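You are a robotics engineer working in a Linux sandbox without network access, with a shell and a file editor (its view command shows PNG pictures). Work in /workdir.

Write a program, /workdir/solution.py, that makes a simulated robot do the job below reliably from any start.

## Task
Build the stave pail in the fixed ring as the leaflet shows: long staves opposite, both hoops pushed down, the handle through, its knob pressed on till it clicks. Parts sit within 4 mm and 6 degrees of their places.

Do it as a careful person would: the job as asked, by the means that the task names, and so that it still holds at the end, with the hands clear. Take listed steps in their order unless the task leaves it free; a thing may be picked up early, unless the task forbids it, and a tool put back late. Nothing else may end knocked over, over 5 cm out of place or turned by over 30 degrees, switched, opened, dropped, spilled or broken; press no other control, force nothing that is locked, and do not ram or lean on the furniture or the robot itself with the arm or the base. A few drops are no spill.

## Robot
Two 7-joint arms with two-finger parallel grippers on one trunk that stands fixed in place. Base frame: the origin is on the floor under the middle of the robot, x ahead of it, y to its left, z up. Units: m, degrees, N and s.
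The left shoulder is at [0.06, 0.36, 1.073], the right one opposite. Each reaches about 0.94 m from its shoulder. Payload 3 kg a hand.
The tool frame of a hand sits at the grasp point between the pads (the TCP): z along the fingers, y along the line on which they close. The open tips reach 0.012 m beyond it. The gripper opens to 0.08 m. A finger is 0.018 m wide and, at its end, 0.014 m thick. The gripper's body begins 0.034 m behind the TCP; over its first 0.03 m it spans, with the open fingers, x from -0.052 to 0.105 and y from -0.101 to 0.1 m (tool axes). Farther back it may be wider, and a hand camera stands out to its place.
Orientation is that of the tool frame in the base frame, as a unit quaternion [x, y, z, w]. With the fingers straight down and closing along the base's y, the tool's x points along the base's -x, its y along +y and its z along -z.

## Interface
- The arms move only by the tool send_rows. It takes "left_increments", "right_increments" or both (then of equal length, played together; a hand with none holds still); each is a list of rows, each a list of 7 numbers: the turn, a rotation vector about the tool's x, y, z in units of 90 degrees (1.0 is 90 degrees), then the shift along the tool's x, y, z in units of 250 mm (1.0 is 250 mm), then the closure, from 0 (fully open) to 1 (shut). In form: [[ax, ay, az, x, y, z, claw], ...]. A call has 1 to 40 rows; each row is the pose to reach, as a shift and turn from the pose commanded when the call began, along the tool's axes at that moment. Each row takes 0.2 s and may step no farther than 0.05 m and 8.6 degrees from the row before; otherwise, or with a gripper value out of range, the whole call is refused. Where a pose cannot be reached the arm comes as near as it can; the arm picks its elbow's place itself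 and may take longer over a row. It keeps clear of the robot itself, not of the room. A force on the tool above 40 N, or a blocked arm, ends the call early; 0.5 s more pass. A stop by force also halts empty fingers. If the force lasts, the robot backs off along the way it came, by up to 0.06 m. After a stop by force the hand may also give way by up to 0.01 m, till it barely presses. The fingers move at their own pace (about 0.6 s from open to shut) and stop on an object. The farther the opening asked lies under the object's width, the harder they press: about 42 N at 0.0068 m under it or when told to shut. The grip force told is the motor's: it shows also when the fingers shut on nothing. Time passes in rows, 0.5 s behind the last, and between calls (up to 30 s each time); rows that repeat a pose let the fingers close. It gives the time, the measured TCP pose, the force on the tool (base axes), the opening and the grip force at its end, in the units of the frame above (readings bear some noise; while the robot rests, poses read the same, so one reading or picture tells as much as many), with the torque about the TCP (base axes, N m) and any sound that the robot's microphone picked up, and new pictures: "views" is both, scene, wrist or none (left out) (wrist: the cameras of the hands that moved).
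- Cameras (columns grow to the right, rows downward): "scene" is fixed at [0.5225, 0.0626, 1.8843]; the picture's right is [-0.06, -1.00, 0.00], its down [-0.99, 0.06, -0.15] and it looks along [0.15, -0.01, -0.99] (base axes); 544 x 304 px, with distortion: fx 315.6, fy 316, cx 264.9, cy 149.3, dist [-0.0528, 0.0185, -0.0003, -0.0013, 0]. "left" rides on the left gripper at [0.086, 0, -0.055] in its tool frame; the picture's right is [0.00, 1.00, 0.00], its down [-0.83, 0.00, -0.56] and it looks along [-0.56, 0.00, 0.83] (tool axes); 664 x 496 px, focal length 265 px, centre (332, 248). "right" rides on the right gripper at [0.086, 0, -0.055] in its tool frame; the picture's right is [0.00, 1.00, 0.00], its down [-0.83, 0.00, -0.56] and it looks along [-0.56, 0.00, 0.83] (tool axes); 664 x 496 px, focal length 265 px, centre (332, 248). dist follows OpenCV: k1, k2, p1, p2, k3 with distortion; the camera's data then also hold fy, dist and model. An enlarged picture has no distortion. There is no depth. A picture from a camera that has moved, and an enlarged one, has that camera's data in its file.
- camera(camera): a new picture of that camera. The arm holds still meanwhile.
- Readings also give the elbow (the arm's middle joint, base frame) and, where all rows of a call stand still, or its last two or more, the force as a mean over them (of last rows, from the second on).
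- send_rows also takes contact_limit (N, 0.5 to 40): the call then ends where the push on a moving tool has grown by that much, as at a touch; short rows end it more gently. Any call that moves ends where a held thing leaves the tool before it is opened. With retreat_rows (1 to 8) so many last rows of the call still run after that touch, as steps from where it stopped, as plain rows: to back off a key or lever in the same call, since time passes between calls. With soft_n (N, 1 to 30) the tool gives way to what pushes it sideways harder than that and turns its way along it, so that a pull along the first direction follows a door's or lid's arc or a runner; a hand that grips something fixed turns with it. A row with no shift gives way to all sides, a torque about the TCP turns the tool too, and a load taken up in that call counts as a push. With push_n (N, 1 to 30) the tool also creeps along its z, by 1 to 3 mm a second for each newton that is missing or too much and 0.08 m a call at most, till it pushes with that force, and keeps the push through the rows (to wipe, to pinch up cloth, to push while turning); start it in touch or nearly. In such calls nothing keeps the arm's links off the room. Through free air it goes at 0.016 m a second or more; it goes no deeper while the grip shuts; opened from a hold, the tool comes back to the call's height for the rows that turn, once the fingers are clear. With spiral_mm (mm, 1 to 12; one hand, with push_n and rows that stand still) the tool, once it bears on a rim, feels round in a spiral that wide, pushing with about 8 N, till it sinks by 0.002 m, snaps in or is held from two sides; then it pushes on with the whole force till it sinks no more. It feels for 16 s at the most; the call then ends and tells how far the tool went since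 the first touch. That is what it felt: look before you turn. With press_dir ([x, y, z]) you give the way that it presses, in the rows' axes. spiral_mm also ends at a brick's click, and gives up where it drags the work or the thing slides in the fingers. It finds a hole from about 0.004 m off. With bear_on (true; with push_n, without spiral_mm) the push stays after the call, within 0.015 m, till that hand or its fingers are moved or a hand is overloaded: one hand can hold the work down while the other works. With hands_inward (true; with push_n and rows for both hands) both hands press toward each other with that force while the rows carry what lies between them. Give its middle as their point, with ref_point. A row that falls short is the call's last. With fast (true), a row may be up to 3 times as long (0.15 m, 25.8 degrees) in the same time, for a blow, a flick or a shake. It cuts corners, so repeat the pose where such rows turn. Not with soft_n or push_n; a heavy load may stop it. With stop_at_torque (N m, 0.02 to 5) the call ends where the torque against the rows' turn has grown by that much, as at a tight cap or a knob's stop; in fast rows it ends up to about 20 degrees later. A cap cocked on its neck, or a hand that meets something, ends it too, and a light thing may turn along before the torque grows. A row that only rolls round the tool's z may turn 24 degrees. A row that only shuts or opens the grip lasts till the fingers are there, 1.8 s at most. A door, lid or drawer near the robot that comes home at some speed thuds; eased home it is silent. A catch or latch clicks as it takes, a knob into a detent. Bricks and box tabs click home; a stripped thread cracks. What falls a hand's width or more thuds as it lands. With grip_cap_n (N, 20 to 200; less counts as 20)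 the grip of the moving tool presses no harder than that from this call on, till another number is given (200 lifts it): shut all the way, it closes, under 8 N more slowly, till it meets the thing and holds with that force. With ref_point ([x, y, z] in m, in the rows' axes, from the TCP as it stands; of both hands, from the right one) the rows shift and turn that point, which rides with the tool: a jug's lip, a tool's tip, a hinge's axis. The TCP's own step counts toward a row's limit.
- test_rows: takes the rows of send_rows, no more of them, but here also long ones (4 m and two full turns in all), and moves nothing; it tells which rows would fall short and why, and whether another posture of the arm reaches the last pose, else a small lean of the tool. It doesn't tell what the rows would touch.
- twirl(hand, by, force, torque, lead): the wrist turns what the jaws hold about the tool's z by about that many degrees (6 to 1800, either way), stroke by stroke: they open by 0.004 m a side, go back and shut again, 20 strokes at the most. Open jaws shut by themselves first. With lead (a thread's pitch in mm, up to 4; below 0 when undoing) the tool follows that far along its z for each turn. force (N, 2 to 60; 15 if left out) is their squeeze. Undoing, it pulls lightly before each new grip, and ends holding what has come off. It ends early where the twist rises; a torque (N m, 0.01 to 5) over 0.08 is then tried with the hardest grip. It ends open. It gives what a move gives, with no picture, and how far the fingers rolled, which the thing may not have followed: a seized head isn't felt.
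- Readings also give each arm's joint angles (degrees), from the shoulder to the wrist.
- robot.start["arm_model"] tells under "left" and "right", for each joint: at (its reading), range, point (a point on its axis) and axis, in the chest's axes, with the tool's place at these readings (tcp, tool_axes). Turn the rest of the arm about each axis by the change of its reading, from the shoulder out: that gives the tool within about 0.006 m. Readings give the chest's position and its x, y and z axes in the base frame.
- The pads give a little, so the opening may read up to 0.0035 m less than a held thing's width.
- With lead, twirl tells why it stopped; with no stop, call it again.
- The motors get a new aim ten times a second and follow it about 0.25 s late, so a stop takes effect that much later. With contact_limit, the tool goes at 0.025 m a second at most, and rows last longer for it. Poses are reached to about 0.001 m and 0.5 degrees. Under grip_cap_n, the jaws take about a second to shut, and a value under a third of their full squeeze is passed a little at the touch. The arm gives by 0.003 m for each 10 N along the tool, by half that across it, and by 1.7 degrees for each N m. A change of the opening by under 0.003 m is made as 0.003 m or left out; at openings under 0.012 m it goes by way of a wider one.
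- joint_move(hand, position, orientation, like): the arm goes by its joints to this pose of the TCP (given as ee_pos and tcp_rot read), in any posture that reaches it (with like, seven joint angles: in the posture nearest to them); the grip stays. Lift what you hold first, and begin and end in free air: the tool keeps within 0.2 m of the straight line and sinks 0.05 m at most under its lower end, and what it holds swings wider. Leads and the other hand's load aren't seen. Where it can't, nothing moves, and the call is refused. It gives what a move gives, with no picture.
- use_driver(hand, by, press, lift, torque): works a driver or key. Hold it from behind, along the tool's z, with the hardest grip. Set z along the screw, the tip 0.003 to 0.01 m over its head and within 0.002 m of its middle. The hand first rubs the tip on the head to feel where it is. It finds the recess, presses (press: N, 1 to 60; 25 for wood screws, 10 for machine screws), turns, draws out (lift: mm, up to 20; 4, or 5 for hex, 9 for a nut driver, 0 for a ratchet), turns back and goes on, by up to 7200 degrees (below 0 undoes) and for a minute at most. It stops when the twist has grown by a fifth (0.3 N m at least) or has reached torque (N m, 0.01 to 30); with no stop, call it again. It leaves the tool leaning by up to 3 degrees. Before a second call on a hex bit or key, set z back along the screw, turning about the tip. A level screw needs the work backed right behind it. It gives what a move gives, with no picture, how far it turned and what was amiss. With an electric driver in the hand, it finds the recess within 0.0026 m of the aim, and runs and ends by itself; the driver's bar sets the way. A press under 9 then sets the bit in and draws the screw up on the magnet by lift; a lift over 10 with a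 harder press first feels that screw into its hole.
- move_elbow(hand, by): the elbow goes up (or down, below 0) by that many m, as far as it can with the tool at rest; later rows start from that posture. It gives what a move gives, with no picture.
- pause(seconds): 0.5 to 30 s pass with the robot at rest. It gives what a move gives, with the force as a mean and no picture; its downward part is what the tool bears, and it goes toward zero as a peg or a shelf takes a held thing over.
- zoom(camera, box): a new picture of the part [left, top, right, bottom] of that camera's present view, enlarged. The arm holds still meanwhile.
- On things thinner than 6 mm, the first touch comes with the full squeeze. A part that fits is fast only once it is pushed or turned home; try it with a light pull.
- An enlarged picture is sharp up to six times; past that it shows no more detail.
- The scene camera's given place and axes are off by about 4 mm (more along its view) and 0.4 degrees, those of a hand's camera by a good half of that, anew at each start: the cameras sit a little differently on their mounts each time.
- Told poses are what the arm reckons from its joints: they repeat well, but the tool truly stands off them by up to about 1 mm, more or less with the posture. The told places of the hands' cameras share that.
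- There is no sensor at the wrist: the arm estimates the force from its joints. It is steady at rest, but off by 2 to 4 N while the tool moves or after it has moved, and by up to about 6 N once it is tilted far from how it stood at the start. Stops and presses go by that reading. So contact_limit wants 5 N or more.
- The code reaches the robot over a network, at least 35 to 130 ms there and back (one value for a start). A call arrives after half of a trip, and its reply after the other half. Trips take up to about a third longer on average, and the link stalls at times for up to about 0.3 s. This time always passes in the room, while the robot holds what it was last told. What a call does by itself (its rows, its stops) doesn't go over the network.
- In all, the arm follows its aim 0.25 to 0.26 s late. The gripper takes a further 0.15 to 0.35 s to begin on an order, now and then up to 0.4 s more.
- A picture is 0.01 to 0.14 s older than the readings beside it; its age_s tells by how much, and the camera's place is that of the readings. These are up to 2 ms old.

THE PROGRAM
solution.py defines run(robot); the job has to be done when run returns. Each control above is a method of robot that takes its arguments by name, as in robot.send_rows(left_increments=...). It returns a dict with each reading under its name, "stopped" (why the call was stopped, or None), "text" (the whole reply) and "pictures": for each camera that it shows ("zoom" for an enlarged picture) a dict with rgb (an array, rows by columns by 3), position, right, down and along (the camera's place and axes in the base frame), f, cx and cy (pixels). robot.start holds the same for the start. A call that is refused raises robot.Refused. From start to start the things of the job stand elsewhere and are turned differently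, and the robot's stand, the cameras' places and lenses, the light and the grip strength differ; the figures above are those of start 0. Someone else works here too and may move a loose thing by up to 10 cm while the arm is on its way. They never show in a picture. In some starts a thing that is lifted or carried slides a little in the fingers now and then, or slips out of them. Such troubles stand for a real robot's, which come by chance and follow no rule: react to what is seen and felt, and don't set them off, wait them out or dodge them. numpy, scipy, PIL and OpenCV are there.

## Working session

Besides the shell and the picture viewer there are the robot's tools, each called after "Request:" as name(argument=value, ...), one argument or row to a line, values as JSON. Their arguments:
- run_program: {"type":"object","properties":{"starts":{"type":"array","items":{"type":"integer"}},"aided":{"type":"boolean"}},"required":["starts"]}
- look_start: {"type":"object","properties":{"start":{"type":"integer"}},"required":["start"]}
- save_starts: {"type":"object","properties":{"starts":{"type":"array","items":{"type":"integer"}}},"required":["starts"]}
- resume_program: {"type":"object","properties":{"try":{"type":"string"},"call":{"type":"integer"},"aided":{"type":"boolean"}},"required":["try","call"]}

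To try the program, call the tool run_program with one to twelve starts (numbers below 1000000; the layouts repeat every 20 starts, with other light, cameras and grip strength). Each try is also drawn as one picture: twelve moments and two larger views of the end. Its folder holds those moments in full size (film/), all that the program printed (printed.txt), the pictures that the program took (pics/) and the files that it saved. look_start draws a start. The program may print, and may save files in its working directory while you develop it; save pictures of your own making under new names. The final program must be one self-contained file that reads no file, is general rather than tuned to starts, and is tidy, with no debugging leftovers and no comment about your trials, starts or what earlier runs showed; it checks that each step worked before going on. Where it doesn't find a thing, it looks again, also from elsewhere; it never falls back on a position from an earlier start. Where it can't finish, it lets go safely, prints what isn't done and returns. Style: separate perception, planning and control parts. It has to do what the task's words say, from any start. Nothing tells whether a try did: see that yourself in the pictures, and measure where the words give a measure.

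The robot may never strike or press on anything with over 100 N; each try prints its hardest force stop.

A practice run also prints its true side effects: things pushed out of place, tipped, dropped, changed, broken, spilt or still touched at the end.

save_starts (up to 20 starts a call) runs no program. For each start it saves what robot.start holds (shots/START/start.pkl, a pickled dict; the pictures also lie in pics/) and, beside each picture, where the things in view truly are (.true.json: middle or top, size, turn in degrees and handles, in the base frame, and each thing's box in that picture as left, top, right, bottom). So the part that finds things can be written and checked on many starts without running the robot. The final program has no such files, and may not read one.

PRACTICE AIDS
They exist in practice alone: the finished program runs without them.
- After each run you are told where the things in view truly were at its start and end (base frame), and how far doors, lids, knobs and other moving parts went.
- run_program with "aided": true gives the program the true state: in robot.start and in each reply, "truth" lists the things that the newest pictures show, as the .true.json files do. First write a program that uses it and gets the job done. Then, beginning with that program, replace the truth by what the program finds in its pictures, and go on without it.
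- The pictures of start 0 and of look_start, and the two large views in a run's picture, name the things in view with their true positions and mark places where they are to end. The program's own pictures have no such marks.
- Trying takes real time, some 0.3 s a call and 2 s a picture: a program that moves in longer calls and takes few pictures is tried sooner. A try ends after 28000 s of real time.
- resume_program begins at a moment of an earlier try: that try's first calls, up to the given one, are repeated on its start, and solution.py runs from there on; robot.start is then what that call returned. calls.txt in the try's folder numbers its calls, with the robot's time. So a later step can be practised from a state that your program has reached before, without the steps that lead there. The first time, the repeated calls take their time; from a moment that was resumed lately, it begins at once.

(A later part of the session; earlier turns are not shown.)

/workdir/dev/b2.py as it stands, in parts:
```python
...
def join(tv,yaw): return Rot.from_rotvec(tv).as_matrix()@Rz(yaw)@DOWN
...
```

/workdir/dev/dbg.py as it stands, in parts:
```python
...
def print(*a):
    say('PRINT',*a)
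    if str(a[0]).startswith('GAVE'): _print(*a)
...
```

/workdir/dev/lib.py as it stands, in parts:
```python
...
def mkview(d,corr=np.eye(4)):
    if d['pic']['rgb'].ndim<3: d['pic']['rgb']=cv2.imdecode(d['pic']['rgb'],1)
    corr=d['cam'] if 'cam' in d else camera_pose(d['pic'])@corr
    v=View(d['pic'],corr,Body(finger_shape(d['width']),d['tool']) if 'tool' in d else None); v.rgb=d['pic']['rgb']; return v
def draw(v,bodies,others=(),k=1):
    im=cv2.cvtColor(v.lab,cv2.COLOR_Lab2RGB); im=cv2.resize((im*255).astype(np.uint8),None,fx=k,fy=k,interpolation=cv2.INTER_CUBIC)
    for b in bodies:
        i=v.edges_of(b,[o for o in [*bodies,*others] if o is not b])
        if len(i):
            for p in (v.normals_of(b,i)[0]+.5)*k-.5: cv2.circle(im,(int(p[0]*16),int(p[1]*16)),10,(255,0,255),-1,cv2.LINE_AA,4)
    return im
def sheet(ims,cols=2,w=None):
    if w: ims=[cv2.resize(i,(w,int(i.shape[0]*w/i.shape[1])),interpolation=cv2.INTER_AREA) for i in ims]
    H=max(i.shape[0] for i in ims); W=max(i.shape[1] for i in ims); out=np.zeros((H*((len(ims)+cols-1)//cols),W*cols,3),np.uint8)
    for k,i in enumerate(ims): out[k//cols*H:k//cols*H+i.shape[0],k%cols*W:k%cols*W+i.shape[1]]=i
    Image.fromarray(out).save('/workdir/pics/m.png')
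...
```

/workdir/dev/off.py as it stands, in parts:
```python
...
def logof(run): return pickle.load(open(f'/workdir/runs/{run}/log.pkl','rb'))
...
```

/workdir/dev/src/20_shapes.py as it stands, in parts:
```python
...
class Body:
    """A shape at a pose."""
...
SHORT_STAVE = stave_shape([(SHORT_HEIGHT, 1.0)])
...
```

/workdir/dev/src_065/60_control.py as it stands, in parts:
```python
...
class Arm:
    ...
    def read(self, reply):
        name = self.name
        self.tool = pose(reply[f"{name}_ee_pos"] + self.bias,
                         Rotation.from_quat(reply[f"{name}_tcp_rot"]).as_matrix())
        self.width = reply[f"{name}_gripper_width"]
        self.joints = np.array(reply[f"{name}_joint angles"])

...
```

```bash
cd /workdir; cat dev/src/41_staves.py dev/src/60_control.py
```

```text
# ======================================================================================
# Planning: grips on the staves, and their ways into the ring
# ======================================================================================

GROOVE_AIM = 0.0008
FACE_OPENING, EDGE_OPENING, LET_GO_OPENING, NUDGE_OPENING = 0.028, 0.072, 0.018, 0.024
LOOSE_EDGE_OPENING = 0.052


def face_grip(side, slant=0.0, offset=0.0, depth=0.012):
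    """The tool in a short stave's frame, with the pads on its faces and the tips so deep."""
    height = SHORT_HEIGHT - depth + FINGERTIP
    return pose([mid_wall(height), offset, height], frame(turn(STAVE_OUT, slant) @ -STAVE_UP, side * STAVE_OUT))


def edge_grip(slant):
    """The tool in a long stave's frame, with the pads on its edges beside the hole and the camera below."""
    beside_hole = [mid_wall(HOLE_HEIGHT) + 0.001, 0, HOLE_HEIGHT + 0.003]
    return backed(pose(beside_hole, frame(turn(Y, slant) @ -STAVE_UP, -Y)), 0.006)


def on_edges(grip):
    return abs(grip[1, 1]) > 0.7


def opening_for(grip):
    return EDGE_OPENING if on_edges(grip) else FACE_OPENING


def widths_for(grip):
    """The least and the most that the shut fingers may read."""
    return (0.034, 0.054) if on_edges(grip) else (0.006, 0.017)


class Surroundings:
    """The bodies round a stave's place, for measuring the gaps to them point by point.

    A stave that comes down straight wedges its neighbours back to their own places, so its
    gaps are measured to those.
    """

    def __init__(self, bodies, place):
        middles = [(body, inward(place, body.middle)) for body in bodies]
        neighbours = [Body(body.shape, place @ pose(axes=turn(Z, np.sign(middle[1]) * STAVE_SPAN)))
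                      for body, middle in middles if np.linalg.norm((middle - SHORT_STAVE.middle)[:2]) < 0.06]
        self.neighbours = [(body, body.cloud) for body in neighbours]
        cloud = cloud_of(bodies)
        self.tops = cloud[cloud[:, 2] > place[2, 3] + LEDGES[1]]

    def hand_gaps(self, tool, opening):
        return hand_distance(tool, opening, self.tops)

    def gaps(self, stave):
        own = stave.cloud
        return np.concatenate([[1.0], *(np.r_[body.distance(own), stave.distance(cloud)]
                                        for body, cloud in self.neighbours)])


@dataclass
class Seating:
    """A way to bring a stave home: the grip, and how the stave stands when it is let go."""
    cost: float
    grip: np.ndarray
    lean: float = 0.0
    sway: float = 0.0
    rise: float = 0.002


def strain(kinematics, tool):
    """How far a pose is from being reached with ease, as a length."""
    return (shortfall(kinematics.spare(tool), 0.005)
            + 0.0003 * shortfall(kinematics.twist_room(tool), 3.0))


def plan_long_seating(kinematics, source, place, obstacles):
    """The grip that best reaches both the stave in the rack and its place, coming from above."""
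    def seating(slant):
        grip = edge_grip(slant)
        tools = np.array([shifted(end, rise * Z) @ grip for end in (source, place) for rise in (0, 0.03, 0.06)])
        spare, gap = kinematics.spare(tools).min(), kinematics.gaps(tools, EDGE_OPENING, obstacles).min()
        if spare < 0.001 or gap < 0.003:
            return Seating(math.inf, grip)
        return Seating(2000 * shortfall(spare, 0.0035) + 100 * shortfall(spare, 0.012)
                       + 1500 * shortfall(gap, 0.009) + 100 * shortfall(gap, 0.02), grip)

    return min(map(seating, range(30, 66)), key=lambda option: option.cost)


def plan_short_seating(kinematics, source, place, seated):
    """The grip, and the least lean at letting go, that keep the hand clear and within reach."""
    def unpack(side, values):
        lean, sway, slant, offset, rise, depth = values
        return Seating(0.0, face_grip(side, slant, offset / 1000, depth / 1000), lean, sway, rise / 1000)

    def faults(values, side):
        plan = unpack(side, values)
        stave = Body(SHORT_STAVE, leaning(place, plan.lean, plan.sway, plan.rise * Z))
        tool = stave.pose @ plan.grip
        return np.r_[500 * shortfall(seated.hand_gaps(tool, LET_GO_OPENING), 0.007),
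                     1000 * shortfall(seated.gaps(stave), 0.0002),
                     10000 * strain(kinematics, tool),
                     10000 * strain(kinematics, shifted(source, 0.06 * Z) @ plan.grip),
                     (values - [0, 0, 0, 0, 3, 13]) * [0.35, 0.5, 0.07, 0.1, 0.2, 0.6]]

    options = []
    for side, lean, slant in itertools.product((-1, 1), (0, -8), (-15, 0, 15)):
        start = np.array([lean, 0, slant, 0, 6.0, 12.0])
        if np.linalg.norm(faults(start, side)) < 300:
            result = least_squares(faults, start, args=(side,), max_nfev=30, x_scale=[1, 1, 3, 3, 2, 2],
                                   bounds=([-12, -8, -30, -12, 3, 10], [5, 8, 30, 12, 9, 13]))
            options.append(unpack(side, result.x))
            options[-1].cost = result.cost
    return min(options, key=lambda option: option.cost, default=Seating(math.inf, np.eye(4)))


def plan_descent(router, load, place, plan, seated):
    """The held stave's poses from free air down to where it is let go."""
    grip = inverse(load.pose)

    def stave_at(values, rise):
        out, aside, lean, sway = values
        return Body(load.shape, leaning(place, lean, sway, (out / 1000, aside / 1000, rise)))

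    def faults(values, rise, below):
        stave = stave_at(values, rise)
        tool = stave.pose @ grip
        wanted = np.interp(rise, [0.012, 0.03, 0.06], [0.0002, 0.002, 0.007])
        held_back = np.interp(rise, [0.016, 0.03], [20, 0.03])
        aim = np.interp(rise, [0.003, 0.01], [0, 1000 * GROOVE_AIM])
        return np.r_[500 * shortfall(seated.hand_gaps(tool, LET_GO_OPENING), 0.007),
                     np.interp(rise, [0.01, 0.03], [1000, 400]) * shortfall(seated.gaps(stave), wanted),
                     10000 * strain(router.kinematics, tool),
                     (values - below) * [0.15, 0.15, 0.25, 0.25],
                     (values[:2] - [aim, 0]) * held_back, 0.05 * values[2:]]

    values, staves = np.array([0, 0, plan.lean, plan.sway]), []
    for rise in np.r_[np.arange(plan.rise, 0.036, 0.008), np.arange(0.045, 0.26, 0.015)]:
        values = least_squares(faults, values, args=(rise, values), max_nfev=25, x_scale=[2, 2, 1, 1]).x
        stave = stave_at(values, rise)
        tool = stave.pose @ grip
        askew = rise < BOTTOM_THICKNESS and np.abs(values[2:] - [plan.lean, plan.sway]).max() > 3
        if (askew or router.kinematics.spare(tool) < 0.002 or seated.gaps(stave).min() < -0.002
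                or seated.hand_gaps(tool, LET_GO_OPENING).min(initial=1.0) < -0.0005):
            break
        staves.append(stave.pose)
        shift = router.way_into_the_open(tool) if rise > 0.04 else None
        if shift is not None:
            return [shifted(stave.pose, shift), *staves[::-1]]
    raise Trouble("as it is held, there is no way down to the stave's place")


def plan_nudge(kinematics, stave, place, axes, seated):
    """The cost of the tool pose at which a fingertip has pushed a leaning stave upright, and that pose.

    The fingers straddle the stave's top, with the tool's axes near to the given ones.
    """
    way = -np.sign(stance(stave, place)[0])
    side = -way * np.sign(axes[:, 1] @ place[:3, 0])
    height = 2 * stave.shape.middle[2] - 0.007
    radius = inner_radius(height) - 0.002 if way > 0 else outer_radius(height) + 0.002

    def tool_at(values):
        turned = rotation(np.radians(values[:3])) @ axes
        corners = np.array([[x, side * NUDGE_OPENING / 2, FINGERTIP] for x in (-0.009, 0.009)]) @ turned.T
        foremost = abs((corners[0] - corners[1]) @ place[:3, 0]) / 2
        return pose(outward(place, [radius - way * foremost, values[3] / 1000, height]) - corners.mean(axis=0),
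                    turned)

    def faults(values):
        tool = tool_at(values)
        return 1000 * np.r_[0.4 * shortfall(seated.hand_gaps(tool, NUDGE_OPENING), 0.007),
                            10 * strain(kinematics, tool), values * [7e-5, 7e-5, 7e-5, 1e-4]]

    best = min((least_squares(faults, [0, 0, yaw, 0], max_nfev=25, bounds=([-23, -23, -26, -12], [23, 23, 26, 12]))
                for yaw in (-17, 0, 17)), key=lambda result: result.cost)
    return best.cost, tool_at(best.x)


# ======================================================================================
# Control: one arm with its gripper and camera
# ======================================================================================

class Arm:
    """Drives one arm. `load` is the body that it holds, posed in the tool frame, and `source` is
    the tool's pose when it took that body.

    `bias` and `correction` make up for the errors in the told poses of the arm and its camera.
    """

    def __init__(self, robot, name):
        self.robot, self.name = robot, name
        start = robot.start
        chest = pose(start["chest position"], np.array(start["chest axes"]).T)
        self.kinematics = Kinematics(start["arm_model"][name], chest)
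        picture = start["pictures"][name]
        self.mount = inverse(self.kinematics.first_tool) @ camera_pose(picture)
        self.focal, self.centre = picture["f"], np.array([picture["cx"], picture["cy"]])
        self.picture_size = np.array(picture["rgb"].shape[1::-1])
        self.bias, self.correction = np.zeros(3), np.eye(4)
        self.load = self.source = None
        self.opening = FULL_OPENING
        self.read(start)

    def read(self, reply):
        name = self.name
        self.tool = pose(reply[f"{name}_ee_pos"] + self.bias,
                         Rotation.from_quat(reply[f"{name}_tcp_rot"]).as_matrix())
        self.width = reply[f"{name}_gripper_width"]
        self.joints = np.array(reply[f"{name}_joint angles"])

    @property
    def twist(self):
        return self.kinematics.twist_at(self.joints[6])

    @property
    def camera(self):
        return self.tool @ self.mount @ self.correction

    def cloud(self):
        """Points on the hand and on its load, in the tool frame."""
        hand = hand_cloud(max(self.opening, self.width))
        return np.concatenate([hand, self.load.cloud]) if self.load else hand

    def held(self):
        return Body(self.load.shape, self.tool @ self.load.pose)

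    def holding(self, load_pose):
        """The tool pose that brings the load to a pose."""
        return load_pose @ inverse(self.load.pose)

    def rows(self, poses):
        steps = [inverse(self.tool) @ goal for goal in poses]
        return [[*(Rotation.from_matrix(step[:3, :3]).as_rotvec() / (math.pi / 2)).tolist(),
                 *(step[:3, 3] / 0.25).tolist(), float(1 - self.opening / FULL_OPENING)]
                for step in steps]

    def _send(self, poses, **options):
        reply = self.robot.send_rows(**{f"{self.name}_increments": self.rows(poses)}, **options)
        self.read(reply)
        if "left the tool" in (reply["stopped"] or ""):
            self.load = None
            raise Slipped("it slipped out of the fingers")
        if "out of reach" in reply["text"] and apart(self.tool, poses[-1])[0] > 0.003:
            raise Trouble(f"the {self.name} arm fell short")
        return reply

    def _calls(self, poses):
        """Cuts a way into calls, each of which begins where the tool then stands."""
        while poses:
            distance, swing = apart(self.tool, poses[0])
            if distance > 0.048 or swing > 8.4:
                poses = line(self.tool, poses[0], 0.04) + poses[1:]
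            count = next((k for k, goal in enumerate(poses) if k == 40 or apart(self.tool, goal)[1] > 150),
                         len(poses))
            yield poses[:count]
            poses = poses[count:]

    def follow(self, poses, opening=None):
        """Goes through the poses, where nothing should be met."""
        if opening is not None:
            self.opening = opening
        for part in self._calls(list(poses)):
            stop = self._send(part)["stopped"]
            if stop:
                raise Trouble(f"the {self.name} arm was stopped: {stop}")

    def feel(self, poses, limit=7.0):
        """Goes through the poses till something is touched, and tells whether it was."""
        return any(self._send(part, contact_limit=limit)["stopped"] for part in self._calls(list(poses)))

    def move(self, goal, step=0.015, opening=None):
        self.follow(line(self.tool, goal, step), opening)

    def settle(self, goal):
        """Takes out what is left of the error after a longer move."""
        for _ in range(3):
            distance, swing = apart(self.tool, goal)
            if distance < 0.0003 and swing < 0.2:
                return
            self.follow(line(self.tool, goal, 0.015) + [goal])

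    def grip(self, opening):
        """Works the fingers with the tool at rest."""
        self.follow([self.tool] * 3, opening)

    def look(self, around=None):
        """A view from the hand's camera; enlarged, if there are points that it should frame."""
        if around is None:
            picture = self.robot.camera(camera=self.name)["pictures"][self.name]
        else:
            points = inward(self.camera, around)
            pixels = self.centre + self.focal * points[:, :2] / np.maximum(points[:, 2:], 0.02)
            low, high = pixels.min(axis=0), pixels.max(axis=0)
            share = np.clip(np.max((high - low + 16) / self.picture_size), 1 / 6, 1)
            size = share * self.picture_size
            corner = np.clip((low + high - size) / 2, 0, self.picture_size - size)
            box = np.rint(np.r_[corner, corner + size]).astype(int).tolist()
            picture = self.robot.zoom(camera=self.name, box=box)["pictures"]["zoom"]
        camera = shifted(camera_pose(picture), self.bias) @ self.correction
        return View(picture, camera, Body(finger_shape(self.width), self.tool))

    def calibrate(self, bias, correction):
        self.tool = shifted(self.tool, bias - self.bias)
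        self.kinematics.shoulder = self.kinematics.shoulder + bias - self.bias
        self.bias, self.correction = bias, correction

    def relax(self):
        """Brings an elbow that has wandered back up; the tool has to be in free air."""
        if abs(self.joints[2]) > 15:
            upright = self.joints * [0.5, 1, 0, 1, 0, 1, 1]
            self.read(self.robot.joint_move(
                hand=self.name, position=(self.tool[:3, 3] - self.bias).tolist(), like=upright.tolist(),
                orientation=Rotation.from_matrix(self.tool[:3, :3]).as_quat().tolist()))


def shift_together(robot, shifts):
    """Shifts both hands at once, each by its own small vector, and returns the robot's reply."""
    reply = robot.send_rows(**{f"{arm.name}_increments": arm.rows([shifted(arm.tool, shift)] * 2)
                               for arm, shift in shifts.items()})
    for arm in shifts:
        arm.read(reply)
    return reply
```

```bash
cd /workdir; awk -F'[][]' '$2>150 && $2<715' runs/068_start83/dbg.txt| grep -v STATE | cut -c1-230 | head -100; ls runs/068_start83 | head -60
```

```text
[158] held LON shift [-0.9 -0.3  0.3] turn [ 0.6  0.  -0.1] sup 0.93 vs truth [-1.1  1.1 -0.7] tilt 1/0.8
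[160] held LON shift [-0.1  0.2  0.1] turn [ 0.1  0.  -0. ] sup 0.94 vs truth [-1.6  1.2 -0.1] tilt 0/0.1
[191]    -> l-88 r71 z0 t0 | l91 r72 z0 t0
[191] === seat -54 left cost 24.7
[201] racked lean -0.0 sway 0.0 foot [-0.7 -0.2  0.1] sup 0.87 vs truth [-0.6  0.   0.6] tilt 0/0.1
[209] held SHO shift [ 0.6 -0.3 -0.3] turn [-0.1 -0.1  1.6] sup 0.89 vs truth [ 0.6  0.1 -0. ] tilt 9/9.4
[211] held SHO shift [ 0.8 -0.2  0.2] turn [ 0.1 -0.4  0.3] sup 0.91 vs truth [ 0.4 -0.2 -0.3] tilt 8/7.9
[215]     STOP stopped in row 6 (left hand): the force on the tool changed by as much [1.0, 0.1, -1.5] [0.3, 0.2, -0.1]
[215] PRINT The stave stands 24 mm high; trying again
[217] held SHO shift [-0.  -0.1 -0.1] turn [ 0.2 -0.1  0.1] sup 0.94 vs truth [ 0.9 -0.4 -0.6] tilt 7/7.0
[221]     STOP stopped in row 8 (left hand): the force on the tool changed by as much [1.7, 2.7, -1.4] [0.4, 0.8, 0.3]
[221] PRINT The stave stands 23 mm high; trying again
[223] held SHO shift [ 8.   0.  -3.8] turn [-0.5 -3.5 -1.4] sup 0.90 vs truth [-3.  -2.5  1.7] tilt 6/7.6
[224] PRINT Standing the staves: as it is held, there is no way down to the stave's place; looking them over
[229] held SHO shift [-3.2 -0.3  2. ] turn [0.5 0.4 1.4] sup 0.81 vs truth [-0.2  2.   0.8] tilt 2/0.5
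[231] held SHO shift [-3.3 -0.1  1.5] turn [-0.1  1.8  0. ] sup 0.82 vs truth [-0.1 -0.1  0.6] tilt 2/2.2
[283] REVIEW racked 8 seated 2 strays [] missing 0 0 124
[288] seated -90 lean -20.0 sway 0.9 foot [-1.2  0.2  3.1] sup 0.76 vs truth [-0.1  0.6 -0.6] tilt 20/20.0
[293] seated 90 lean 0.4 sway 0.1 foot [-0.5  2.4 -0.6] sup 0.71 vs truth [-1.   0.1 -0.5] tilt 0/0.5
[293] seated -90 lean -19.8 sway 1.1 foot [-1.4 -0.   4. ] sup 0.77 vs truth [-0.6  0.5  0.5] tilt 20/19.8
[299] seated 90 lean 0.2 sway 0.0 foot [-0.2  2.1 -0.1] sup 0.74 vs truth [-1.   0.1 -0.1] tilt 0/0.2
[299] seated -90 lean -19.8 sway 1.1 foot [-1.2 -0.2  4.6] sup 0.77 vs truth [-0.9  0.2  1. ] tilt 20/19.8
[299] PRINT A stave leans; setting it upright
[315]     STOP stopped in row 19 (left hand): the force on the tool passed its limit  [3.7, 3.8, 7.1] [0.9, -0.4, -1.0]
[315] PRINT Standing the staves: the left arm was stopped: stopped in row 19 (left hand): the force on the tool passed its limit at 42 N (the readings are from after the stop); the commanded pose is now the measured one; looking t
[359] REVIEW racked 8 seated 2 strays [] missing 0 0 104
[362] seated -90 lean -10.3 sway 0.1 foot [-0.8 -1.3  1.7] sup 0.82 vs truth [-0.4  0.2  0.1] tilt 10/10.3
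[367] seated -90 lean -10.3 sway 0.0 foot [-0.8 -1.4  1.8] sup 0.82 vs truth [-0.4  0.2  0.1] tilt 10/10.3
[367] seated 90 lean 0.2 sway 0.1 foot [-0.4  2.1 -0.6] sup 0.75 vs truth [-1.  -0.1 -0.6] tilt 0/0.2
[373] seated -90 lean -10.2 sway 0.0 foot [-0.6 -1.7  2.5] sup 0.83 vs truth [-0.8 -0.   0.9] tilt 10/10.2
[373] seated 90 lean 0.1 sway 0.0 foot [-0.6  2.2 -0.1] sup 0.77 vs truth [-1.1 -0.4 -0.1] tilt 0/0.1
[373] PRINT A stave leans; setting it upright
[393]    -> l-91 r71 z0 t0 | l91 r72 z0 t0
[393] === seat -54 left cost 21.4
[401] racked lean -0.0 sway 0.0 foot [-0.4 -0.3  0.1] sup 0.88 vs truth [0.2 0.4 0.7] tilt 0/0.1
[409] held SHO shift [0.5 0.  0.1] turn [-0.1 -0.1  1.4] sup 0.89 vs truth [ 0.4 -0.5 -0.2] tilt 8/8.2
[411] held SHO shift [-0.1  0.  -0.4] turn [-0.3 -0.2 -0.8] sup 0.75 vs truth [ 0.8 -0.4  0.3] tilt 6/5.6
[424]    -> l-91 r72 z0 t0 | l91 r72 z0 t0 | s-54 r73 z0 t0
[424] === seat -18 left cost 6.7
[430] racked lean -0.1 sway 0.0 foot [-0.8 -0.1  0.1] sup 0.89 vs truth [-0.6 -0.   0.7] tilt 0/0.1
[439] held SHO shift [0.  0.5 0. ] turn [-0.4  0.2 -0.1] sup 0.89 vs truth [ 0.4  0.2 -0.5] tilt 10/10.1
[441] held SHO shift [ 1.1  0.5 -0.4] turn [-0.1 -0.6 -1.2] sup 0.88 vs truth [ 0.2 -0.3  0.6] tilt 10/9.7
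[453] seated -54 lean -0.8 sway 0.2 foot [-1.4 -1.6  4.5] sup 0.91 vs truth [-1.4  1.1  4.9] tilt 0/0.8
[458] seated 90 lean 0.1 sway -0.0 foot [-0.9  2.   0.5] sup 0.78 vs truth [-1.  -0.9  0.5] tilt 0/0.1
[458] seated -54 lean -0.1 sway 0.1 foot [-1.3 -1.3  2.1] sup 0.90 vs truth [-0.6  0.7  2.6] tilt 0/0.1
[458]    -> l-91 r72 z0 t0 | l91 r72 z0 t0 | s-18 r73 z0 t0 | s-55 r73 z0 t0
[458] === seat 18 left cost 9.7
[464] racked lean -0.1 sway 0.1 foot [-0.8 -0.1  0.3] sup 0.88 vs truth [-0.4 -0.2  0.7] tilt 0/0.1
[473] held SHO shift [-0.2 -0.1 -0.5] turn [ 0.3 -0.1  0.7] sup 0.88 vs truth [ 0.   0.3 -0.3] tilt 12/11.4
[475] held SHO shift [-0.1 -0.2  0.3] turn [-0.   0.  -0.2] sup 0.90 vs truth [0.2 0.4 0.8] tilt 11/11.3
[487] seated -54 lean -0.1 sway -0.1 foot [-0.6 -2.6  2. ] sup 0.58 vs truth [-1.  -0.4  2.4] tilt 0/0.2
[487] seated -18 lean -2.7 sway -0.2 foot [-0.3 -2.4  7.6] sup 0.74 vs truth [-2.3 -0.   7.7] tilt 0/2.7
[492] seated 90 lean 0.1 sway 0.2 foot [-1.   2.7  0.4] sup 0.75 vs truth [-1.3 -0.9  0.4] tilt 0/0.2
[492] seated -54 lean -0.1 sway -0.0 foot [-1.1 -2.1  2.4] sup 0.61 vs truth [-1.1  0.2  2.9] tilt 0/0.1
[492] seated -18 lean 1.1 sway -1.3 foot [-1.5 -2.5 -1.3] sup 0.68 vs truth [ 0.3  0.2 -0.7] tilt 0/1.7
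[492] seated 18 lean 0.3 sway 0.1 foot [-2.4  1.2  0.3] sup 0.70 vs truth [-1.3 -0.9  0.8] tilt 0/0.3
[492]    -> l-91 r72 z0 t0 | l91 r72 z0 t0 | s19 r73 z0 t0 | s-19 r73 z0 t0 | s-55 r73 z0 t0
[501] racked lean 0.2 sway 0.0 foot [-0.2  0.3  0. ] sup 0.85 vs truth [-1.7 -0.1  0.5] tilt 0/0.2
[509] held SHO shift [-0.3 -0.4  0.4] turn [ 0.8 -0.  -0. ] sup 0.84 vs truth [-1.4  0.2 -0.9] tilt 1/0.8
[511] held SHO shift [-0.2  0.4 -0.5] turn [-0.   0.1  0. ] sup 0.84 vs truth [-1.2 -0.  -0.2] tilt 0/0.2
[521] racked lean 0.2 sway 0.0 foot [ 0.3  0.5 -0. ] sup 0.86 vs truth [-0.7  0.4  0.5] tilt 0/0.2
[521] === seat 54 left cost 29.1
[531] racked lean -0.1 sway 0.1 foot [-0.9  0.2  0.3] sup 0.84 vs truth [0.7 0.3 0.8] tilt 0/0.1
[534]     STOP stopped in row 4 (left hand): the held thing left the tool; the comman [-1.0, 0.1, -1.2] [1.1, 0.3, -0.3]
[534] PRINT Standing the staves: it slipped out of the fingers; looking them over
[578] REVIEW racked 5 seated 5 strays [] missing 0 0 128
[583] seated -90 lean -0.1 sway 0.0 foot [-0.3 -2.  -0.8] sup 0.90 vs truth [-0.9  0.5 -0.8] tilt 0/0.1
[583] seated -54 lean -0.8 sway 0.5 foot [ 0.8 -3.6 -0.2] sup 0.71 vs truth [-1.8 -1.8  0.2] tilt 0/1.0
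[588] seated -18 lean -0.1 sway 0.1 foot [-1.7 -2.2  1.2] sup 0.74 vs truth [-1.4 -0.4  1.7] tilt 0/0.2
[588] seated 90 lean 0.0 sway -0.0 foot [-0.5  2.3  0.2] sup 0.75 vs truth [-1.2 -0.6  0.2] tilt 0/0.0
[588] seated -90 lean -0.0 sway -0.0 foot [-0.6 -2.6  0.7] sup 0.88 vs truth [-1.5  0.7  0.7] tilt 0/0.0
[588]    -> l-91 r72 z0 t0 | l91 r72 z0 t0 | s19 r73 z0 t0 | s-19 r73 z0 t0 | s-55 r73 z0 t0
[588] === seat 54 left cost 29.0
[598] racked lean -0.1 sway 0.1 foot [-0.8 -0.   0.3] sup 0.87 vs truth [ 0.6 -0.   0.8] tilt 0/0.1
[606] held SHO shift [-0.5 -0.9 -0.6] turn [ 0.2 -0.1 -1.1] sup 0.77 vs truth [ 0.6 -0.5  0.1] tilt 3/3.1
[608] held SHO shift [ 0.3 -0.   0. ] turn [-0.1 -0.   0.1] sup 0.87 vs truth [ 0.4 -0.1  0.4] tilt 2/1.8
[612]     STOP stopped in row 13 (left hand): the force on the tool changed by as muc [-0.1, 0.9, -0.9] [1.1, -1.0, 0.8]
[612] PRINT The stave stands 7 mm high; trying again
[614] held SHO shift [-0.3  0.1 -0.1] turn [-1.5 -0.5 -0.2] sup 0.88 vs truth [ 0.9 -0.6 -0.4] tilt 2/2.4
[618]     STOP stopped in row 13 (left hand): the force on the tool changed by as muc [2.0, 0.4, 0.1] [3.0, 0.3, 0.3]
[618] PRINT The stave stands 9 mm high; trying again
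[620] held SHO shift [ 0.1 -0.1 -0.5] turn [ 0.1 -0.1  0. ] sup 0.87 vs truth [ 0.2  0.2 -0.2] tilt 2/2.4
[624]     STOP stopped in row 14 (left hand): the force on the tool changed by as muc [3.3, 0.5, -0.5] [2.3, 1.0, -0.1]
[624] PRINT The stave stands 8 mm high; trying again
[626] held SHO shift [ 0.1  0.2 -0.2] turn [-0.2 -1.6  0. ] sup 0.89 vs truth [ 0.8  0.1 -0.1] tilt 4/4.0
[627] PRINT Standing the staves: as it is held, there is no way down to the stave's place; looking them over
[632] held SHO shift [0.5 0.9 0.1] turn [0.3 0.2 0.3] sup 0.82 vs truth [-0.1  0.3  0.4] tilt 0/0.3
[634] held SHO shift [-0.3  0.1  0.1] turn [ 0.1 -0.  -0. ] sup 0.84 vs truth [-0.1  0.2  0.2] tilt 0/0.3
[704] SURE S [644.8 114.2 765.6] 0.27 vs truth [-175.9   10.3   -7.5] tilt 87/89.1
[704] REVIEW racked 5 seated 4 strays [] missing 0 1 129
[714] seated -18 lean 0.2 sway 0.2 foot [-0.9 -2.7  0.2] sup 0.76 vs truth [-0.6  0.6 -0.3] tilt 0/0.2
[714] seated 90 lean -0.1 sway 0.1 foot [-0.3  3.4 -0.7] sup 0.73 vs truth [-0.2  0.5 -0.7] tilt 0/0.1
[714] seated -90 lean -0.0 sway 0.2 foot [ 0.1 -2.6 -0.2] sup 0.88 vs truth [-0.8 -0.  -0.2] tilt 0/0.2
[714] seated -54 lean 0.1 sway 0.9 foot [-0.  -0.9 -0.5] sup 0.40 vs truth [1.  0.3 0. ] tilt 0/0.9
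[714]    -> l-92 r72 z0 t0 | l92 r71 z0 t0 | s18 r13 z6 t87 | s-21 r74 z0 t0 | s-56 r73 z0 t0
[714] === seat 18 left cost 3.7
calls.txt
dbg.txt
film
film.png
log.pkl
pics
printed.txt
solution.py
state_0.pkl
state_fail.pkl
state_p1228.pkl
state_p1304.pkl
state_p1386.pkl
state_p1450.pkl
state_p1545.pkl
state_p1612.pkl
state_p1703.pkl
state_p1767.pkl
state_p1832.pkl
state_p1922.pkl
state_p1988.pkl
state_p2059.pkl
state_r1036.pkl
state_r1218.pkl
state_r1301.pkl
state_r1381.pkl
state_r1445.pkl
state_r1530.pkl
state_r1607.pkl
state_r1694.pkl
state_r1762.pkl
state_r1827.pkl
state_r1913.pkl
state_r1983.pkl
state_r2049.pkl
state_r283.pkl
state_r359.pkl
state_r578.pkl
state_r704.pkl
state_r901.pkl
state_s0.pkl
state_s1.pkl
state_s2.pkl
state_s3.pkl
state_s4.pkl
state_s5.pkl
state_s6.pkl
state_s7.pkl
state_s8.pkl
```

```bash
cd /workdir; sed -n 1,175p dev/src/20_shapes.py; cat dev/off.py; cat dev/lib.py
```

```text
# ======================================================================================
# Shapes of the parts and of the hand
# ======================================================================================

class Shape:
    """A solid made of convex pieces, each given by its corners.

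    Its edges are sampled as `points` with their `tangents` and the `normals` of the two faces
    that meet there. Samples of one edge err together, so the longer it is, the less are their
    `votes`. `cloud` holds points all over the solid's edges, for measuring gaps.
    """

    def __init__(self, pieces, spacing=0.004):
        hulls = [ConvexHull(corners) for corners in pieces]
        faces = [np.unique(hull.equations.round(7), axis=0) for hull in hulls]
        self.planes = np.tile([0.0, 0.0, 0.0, -1.0], (len(faces), max(map(len, faces)), 1))
        for index, planes in enumerate(faces):
            self.planes[index, :len(planes)] = planes
        owners, points, tangents, normals, votes = map(np.array, zip(*(
            (index, *sample) for index, hull in enumerate(hulls)
            for sample in self._edge_samples(hull, spacing))))
        depths = self._piece_distances(points)
        depths[np.arange(len(points)), owners] = 1.0
        bare = depths.min(axis=1) > 1e-4
        self.points, self.tangents, self.normals = points[bare], tangents[bare], normals[bare]
        self.votes = votes[bare]
        self.sharp = dot(self.normals[:, 0], self.normals[:, 1]) < math.cos(math.radians(30))
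        cloud = np.concatenate([*pieces, points])
        self.cloud = cloud[np.unique(np.round(cloud / 0.004), axis=0, return_index=True)[1]]
        self.middle = (cloud.min(axis=0) + cloud.max(axis=0)) / 2
        self.radius = np.linalg.norm(cloud - self.middle, axis=1).max()

    @staticmethod
    def _edge_samples(hull, spacing):
        for facet, neighbours in enumerate(hull.neighbors):
            for corner, other in enumerate(neighbours):
                normals = hull.equations[[facet, other], :3]
                if other < facet or normals[0] @ normals[1] > 0.9995:
                    continue
                start, end = hull.points[np.delete(hull.simplices[facet], corner)]
                count = max(1, round(np.linalg.norm(end - start) / spacing))
                for share in (np.arange(count) + 0.5) / count:
                    yield start + share * (end - start), unit(end - start), normals, 5 / (4 + count)

    def add_outline(self, points, normal):
        """Adds a closed line that shows on a face, such as the rim of a hole."""
        self.points = np.r_[self.points, points]
        self.tangents = np.r_[self.tangents, unit(np.roll(points, -1, axis=0) - np.roll(points, 1, axis=0))]
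        self.normals = np.r_[self.normals, np.tile(normal, (len(points), 2, 1))]
        self.votes = np.r_[self.votes, np.full(len(points), 0.7)]
        self.sharp = np.r_[self.sharp, np.full(len(points), True)]

    def _plane_distances(self, points):
        flat = self.planes.reshape(-1, 4)
        return (points @ flat[:, :3].T + flat[:, 3]).reshape(len(points), *self.planes.shape[:2])

    def _piece_distances(self, points):
        return self._plane_distances(points).max(axis=2)

    def distance(self, points):
        """How far each point lies outside the solid at least; negative inside."""
        return self._piece_distances(points).min(axis=1)

    def hides(self, eye, points, growth=-2e-4):
        """Which points the solid, grown by so much, hides from the eye."""
        here = self._plane_distances(points) - growth
        there = self._plane_distances(eye[None]) - growth
        crossing = here / np.where(here == there, 1e-12, here - there)
        enters = np.where(here > 0, np.where(there > 0, 2.0, crossing), 0.0).max(axis=2)
        leaves = np.where((here <= 0) & (there > 0), crossing, 1.0).min(axis=2)
        return (enters < leaves).any(axis=1)


@dataclass(eq=False)
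class Body:
    """A shape at a pose."""
    shape: Shape
    pose: np.ndarray

    @property
    def middle(self):
        return outward(self.pose, self.shape.middle)

    @property
    def cloud(self):
        return outward(self.pose, self.shape.cloud)

    def distance(self, points):
        return self.shape.distance(inward(self.pose, points))


def gap_between(first, second):
    return min(first.distance(second.cloud).min(), second.distance(first.cloud).min())


def cloud_of(bodies):
    return np.concatenate([np.zeros((0, 3)), *(body.cloud for body in bodies)])


def all_but(bodies, *left_out):
    return [body for body in bodies if body not in left_out]


def revolved(profile, degrees):
    """The points of a (radius, height) profile, turned to each of the angles about z."""
    return np.array([[radius * math.cos(a), radius * math.sin(a), height]
                     for a in np.radians(degrees) for radius, height in profile])


def lathed(*profiles, sides=24):
    return Shape([revolved(profile, np.arange(sides) * 360 / sides) for profile in profiles], 0.003)


def annulus(profile, sides=60):
    return Shape([revolved(profile, np.array([k, k + 1]) * 360 / sides) for k in range(sides)], 0.01)


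# The pail's frame has its origin on the axis, under the bottom. A stave's own frame is that of
# the pail when the stave stands at azimuth 0, so its x points outward.
STAVE_COUNT = 10
STAVE_SPAN = 360 / STAVE_COUNT
TAPER = math.tan(math.radians(3))
STAVE_UP, STAVE_OUT = unit([-TAPER, 0, 1]), unit([1, 0, TAPER])
SHORT_HEIGHT, LONG_HEIGHT = 0.125, 0.19
HOLE_HEIGHT, HOLE_RADIUS = 0.165, 0.007
LEDGES = (0.028, 0.092)
BOTTOM_THICKNESS, BOTTOM_APOTHEM = 0.012, 0.075
RING_FOOT, RING_TOP, RING_RADIUS = -0.015, 0.016, 0.103
FOOT = np.array([0.079, 0.0, 0.008])
GROOVE_PLAY = 0.0015
RACK_FLOOR, RACK_HEIGHT, RAIL_LEAN = 0.008, 0.031, -6.3


def inner_radius(height):
    return 0.06965 - TAPER * height


def outer_radius(height, ledges=len(LEDGES)):
    """The radius of a stave's outer face, above so many of its ledges."""
    return 0.08425 - TAPER * height - 0.00215 * ledges


def mid_wall(height):
    return (inner_radius(height) + outer_radius(height)) / 2


def stave_shape(crown):
    """A stave whose top is given as (height, share of the full width) levels."""
    def section(height, ledges, share=1.0, inner=None):
        inner = inner or inner_radius(height)
        half = (STAVE_SPAN / 2 - 0.2) * share
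        side = inner * math.tan(math.radians(half))
        return np.vstack([[[inner, -side, height], [inner, side, height]],
                          revolved([(outer_radius(height, ledges), height)],
                                   np.linspace(-half, half, 5))])

    tongue = [section(h, 0, 0.97, BOTTOM_APOTHEM + 0.0005) for h in (0, BOTTOM_THICKNESS)]
    lower = [section(h, 0) for h in (BOTTOM_THICKNESS, LEDGES[0])]
    middle = [section(h, 1) for h in LEDGES]
    upper = [section(LEDGES[1], 2)] + [section(h, 2, share) for h, share in crown]
    return Shape([np.vstack(piece) for piece in (tongue, lower, middle, upper)], 0.003)


def holed(stave):
    """The stave with the rims of the handle's hole on both its faces."""
    turns = np.radians(np.arange(0, 360, 18))
    ys, zs = HOLE_RADIUS * np.cos(turns), HOLE_HEIGHT + HOLE_RADIUS * np.sin(turns)
    stave.add_outline(np.column_stack([inner_radius(zs), ys, zs]), -STAVE_OUT)
    stave.add_outline(np.column_stack([np.sqrt(outer_radius(zs) ** 2 - ys ** 2), ys, zs]), STAVE_OUT)
    return stave


def hoop_shape(radius, height, ledge, wall=0.0022):
    """A hoop of this radius at the middle of its wall, with its origin at the lower rim."""
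    shape = annulus(list(itertools.product((radius - wall / 2, radius + wall / 2), (0, height))))
exec(open('/workdir/dev/lib.py').read())
import os
os.makedirs('/tmp/off',exist_ok=True); os.chdir('/tmp/off'); exec(open('/workdir/dev/dbg.py').read()); os.chdir('/workdir'); print=_print
np.set_printoptions(precision=3)
class NoRobot:
    Refused=KeyError
def offshop(run,tag): return restore(NoRobot(),f'/workdir/runs/{run}/state_{tag}.pkl')
def logof(run): return pickle.load(open(f'/workdir/runs/{run}/log.pkl','rb'))
def B(x): return Body(G[x[0]],x[1])
import glob,pickle,sys,time,json
exec(''.join(open(f).read() for f in sorted(glob.glob('/workdir/dev/src/[0-9]*.py'))))
from PIL import Image
np.set_printoptions(precision=2,suppress=True,linewidth=200)
def data(n): return pickle.load(open(sorted(glob.glob(f'/workdir/runs/*_start{n}/data.pkl'))[-1],'rb'))
def mkview(d,corr=np.eye(4)):
    if d['pic']['rgb'].ndim<3: d['pic']['rgb']=cv2.imdecode(d['pic']['rgb'],1)
    corr=d['cam'] if 'cam' in d else camera_pose(d['pic'])@corr
    v=View(d['pic'],corr,Body(finger_shape(d['width']),d['tool']) if 'tool' in d else None); v.rgb=d['pic']['rgb']; return v
def draw(v,bodies,others=(),k=1):
    im=cv2.cvtColor(v.lab,cv2.COLOR_Lab2RGB); im=cv2.resize((im*255).astype(np.uint8),None,fx=k,fy=k,interpolation=cv2.INTER_CUBIC)
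    for b in bodies:
        i=v.edges_of(b,[o for o in [*bodies,*others] if o is not b])
        if len(i):
            for p in (v.normals_of(b,i)[0]+.5)*k-.5: cv2.circle(im,(int(p[0]*16),int(p[1]*16)),10,(255,0,255),-1,cv2.LINE_AA,4)
    return im
def sheet(ims,cols=2,w=None):
    if w: ims=[cv2.resize(i,(w,int(i.shape[0]*w/i.shape[1])),interpolation=cv2.INTER_AREA) for i in ims]
    H=max(i.shape[0] for i in ims); W=max(i.shape[1] for i in ims); out=np.zeros((H*((len(ims)+cols-1)//cols),W*cols,3),np.uint8)
    for k,i in enumerate(ims): out[k//cols*H:k//cols*H+i.shape[0],k%cols*W:k%cols*W+i.shape[1]]=i
    Image.fromarray(out).save('/workdir/pics/m.png')
PAIL=pose([.81,.1,.755])
def rackb(x,y): return Body(LONG_STAVE if x>.8 else SHORT_STAVE,pose([x+(0.0706 if x>.8 else 0.0728),y,0.748],turn(Z,180)))
def calibrated(D):
    out={}
    for arm in('left','right'):
        P,C=calibrate([mkview(d) for d in D['views'] if d['tag']=='cal' and d['arm']==arm],PAIL); out[arm]=(PAIL[:3,3]-P[:3,3],C)
    def mk(d):
        b,C=out[d['arm']]; v=mkview(d,C); v.pose[:3,3]+=b; return v
    return mk
```

```bash
cd /workdir; rm -f pics/m.png; cat > dev/t20.py <<'E'
exec(open('/workdir/dev/off.py').read())
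L=logof('068_start83')
ims=[]
for e in L:
    if e['fn']=='refind_held' and e['views'][0]['call'] in (211,217,223,608,614,626):
        v=mkview(e['views'][0]); b=Body(SHORT_STAVE,e['args'][0]@e['out'])
        ims.append(draw(v,[b]))
        print(e['views'][0]['call'],[(t['name'][:5],t['centre'],t['tilt'],t['yaw']) for t in e['views'][0]['truth'] if 'stave' in t['name'] or 'bottom' in t['name']])
sheet(ims,3,600)
E
python3 dev/t20.py
```

```text
211 [('long ', [0.811, 0.052, 0.848], 15, -90.0), ('short', [0.785, -0.18, 0.81], 0, -180.0), ('short', [0.785, -0.097, 0.81], 0, -180.0), ('short', [0.717, -0.263, 0.81], 0, -180.0), ('short', [0.717, -0.18, 0.81], 0, -180.0), ('long ', [0.809, 0.172, 0.85], 0, 90.0), ('short', [0.717, -0.097, 0.81], 0, -180.0), ('short', [0.649, -0.263, 0.81], 0, -180.0), ('short', [0.649, -0.18, 0.81], 0, -180.0), ('short', [0.858, 0.046, 0.862], 8, -54.0), ('pail ', [0.81, 0.101, 0.761], 0, -90.0)]
217 [('long ', [0.811, 0.054, 0.848], 17, -90.0), ('short', [0.785, -0.18, 0.81], 0, -180.0), ('short', [0.785, -0.097, 0.81], 0, -180.0), ('short', [0.717, -0.263, 0.81], 0, -180.0), ('short', [0.717, -0.18, 0.81], 0, -180.0), ('long ', [0.809, 0.172, 0.85], 0, 90.0), ('short', [0.717, -0.097, 0.81], 0, -180.0), ('short', [0.649, -0.263, 0.81], 0, -180.0), ('short', [0.649, -0.18, 0.81], 0, -180.0), ('short', [0.858, 0.05, 0.862], 7, -53.0), ('pail ', [0.81, 0.101, 0.761], 0, -90.0)]
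223 [('long ', [0.811, 0.055, 0.847], 18, -90.0), ('short', [0.785, -0.18, 0.81], 0, -180.0), ('short', [0.785, -0.097, 0.81], 0, -180.0), ('short', [0.717, -0.263, 0.81], 0, -180.0), ('short', [0.717, -0.18, 0.81], 0, -180.0), ('long ', [0.809, 0.172, 0.85], 0, 90.0), ('short', [0.717, -0.097, 0.81], 0, -180.0), ('short', [0.649, -0.263, 0.81], 0, -180.0), ('short', [0.649, -0.18, 0.81], 0, -180.0), ('short', [0.856, 0.051, 0.862], 6, -54.0), ('pail ', [0.81, 0.101, 0.761], 0, -90.0)]
608 [('long ', [0.809, 0.028, 0.85], 0, -91.0), ('short', [0.785, -0.18, 0.81], 0, -180.0), ('short', [0.785, -0.097, 0.81], 0, -180.0), ('short', [0.717, -0.263, 0.81], 0, -180.0), ('short', [0.717, -0.18, 0.81], 0, -180.0), ('long ', [0.809, 0.172, 0.85], 0, 90.0), ('short', [0.879, 0.124, 0.817], 0, 18.0), ('short', [0.859, 0.171, 0.862], 2, 54.0), ('short', [0.879, 0.076, 0.817], 0, -18.0), ('short', [0.852, 0.04, 0.817], 0, -55.0), ('pail ', [0.809, 0.1, 0.761], 0, -90.0)]
614 [('long ', [0.808, 0.028, 0.85], 0, -91.0), ('short', [0.785, -0.18, 0.81], 0, -180.0), ('short', [0.785, -0.097, 0.81], 0, -180.0), ('short', [0.717, -0.263, 0.81], 0, -180.0), ('short', [0.717, -0.18, 0.81], 0, -180.0), ('long ', [0.808, 0.172, 0.85], 0, 90.0), ('short', [0.872, 0.12, 0.818], 9, 19.0), ('short', [0.859, 0.172, 0.863], 2, 54.0), ('short', [0.879, 0.075, 0.818], 1, -17.0), ('short', [0.852, 0.039, 0.818], 0, -56.0), ('pail ', [0.809, 0.1, 0.761], 0, -90.0)]
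626 [('long ', [0.808, 0.028, 0.85], 0, -91.0), ('short', [0.785, -0.18, 0.81], 0, -180.0), ('short', [0.785, -0.097, 0.81], 0, -180.0), ('short', [0.717, -0.263, 0.81], 0, -180.0), ('short', [0.717, -0.18, 0.81], 0, -180.0), ('long ', [0.807, 0.171, 0.85], 0, 90.0), ('short', [0.822, 0.104, 0.774], 87, 19.0), ('short', [0.857, 0.168, 0.861], 4, 54.0), ('short', [0.879, 0.074, 0.818], 0, -18.0), ('short', [0.851, 0.039, 0.817], 0, -56.0), ('pail ', [0.808, 0.1, 0.761], 0, -90.0)]
```

```bash
cd /workdir; cat > dev/t21.py <<'E'
exec(open('/workdir/dev/off.py').read())
L=logof(sys.argv[1]); a,b=int(sys.argv[2]),int(sys.argv[3]); seen=set()
for e in L:
    for v in e['views']:
        if a<=v['call']<=b and v['call'] not in seen:
            seen.add(v['call'])
            print(v['call'],v['arm'][0],(v['tool'][:3,3]*1e3).round(),' '.join('%s%s t%d'%(t['name'][0],[int(x*1e3) for x in t['centre']],t['tilt']) for t in v['truth'] if 'stave' in t['name'] and t['centre'][1]>-.05))
E
python3 dev/t21.py 068_start83 158 300; sed -n 186,216p runs/068_start83/calls.txt | cut -c1-150
```

```text
158 r [809.  29. 972.] l[813, 27, 896] t1 l[809, 172, 850] t0
160 r [808.  28. 961.] l[811, 26, 884] t0 l[809, 172, 850] t0
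191 r [ 772.   27. 1007.] l[812, 29, 850] t0 l[809, 172, 850] t0
201 l [ 653. -100.  909.] l[812, 29, 850] t0 l[809, 172, 850] t0
209 l [ 835.   25. 1043.] l[812, 29, 850] t0 l[809, 172, 850] t0 s[840, 9, 981] t9
211 l [854.  62. 924.] l[811, 52, 848] t15 l[809, 172, 850] t0 s[858, 46, 862] t8
217 l [855.  64. 924.] l[811, 54, 848] t17 l[809, 172, 850] t0 s[858, 50, 862] t7
223 l [853.  64. 924.] l[811, 55, 847] t18 l[809, 172, 850] t0 s[856, 51, 862] t6
229 l [ 652. -114.  932.] l[809, 58, 846] t20 l[809, 172, 850] t0
231 l [ 652. -110.  912.] l[809, 58, 846] t20 l[809, 172, 850] t0
253 r [ 685.  -97. 1003.] l[809, 58, 846] t20 l[809, 172, 850] t0
258 r [ 718. -117. 1015.] l[809, 58, 846] t20 l[809, 172, 850] t0
263 r [ 657. -240. 1000.] l[809, 58, 846] t20 l[809, 172, 850] t0
268 r [ 740. -284. 1002.] l[809, 58, 846] t20 l[809, 172, 850] t0
273 r [ 654.  141. 1031.] l[809, 58, 846] t20 l[809, 172, 850] t0
278 r [ 714.  113. 1004.] l[809, 58, 846] t20 l[809, 172, 850] t0
283 r [755.   3. 998.] l[809, 58, 846] t20 l[809, 172, 850] t0
288 r [ 771.   27. 1007.] l[809, 58, 846] t20 l[809, 172, 850] t0
293 r [795. -33. 968.] l[809, 58, 846] t20 l[809, 172, 850] t0
299 r [684. 134. 972.] l[809, 58, 846] t20 l[809, 172, 850] t0
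186 313.5 s send_rows
187 317.6 s send_rows
188 318.6 s send_rows
189 319.6 s send_rows
190 320.7 s send_rows
191 320.8 s zoom
192 329.9 s send_rows
193 330.9 s send_rows
194 332.0 s send_rows
195 333.0 s send_rows
196 334.3 s joint_move
197 338.0 s send_rows
198 339.0 s send_rows
199 340.0 s send_rows
200 341.0 s send_rows
201 341.2 s zoom
202 343.5 s send_rows
203 345.1 s send_rows
204 346.8 s send_rows
205 352.5 s send_rows
206 353.5 s send_rows
207 354.6 s send_rows
208 355.6 s send_rows
209 355.7 s zoom
210 361.7 s send_rows
211 361.8 s zoom
212 363.8 s send_rows
213 364.8 s send_rows
214 365.9 s send_rows
215 367.6 s send_rows
216 368.7 s send_rows
```

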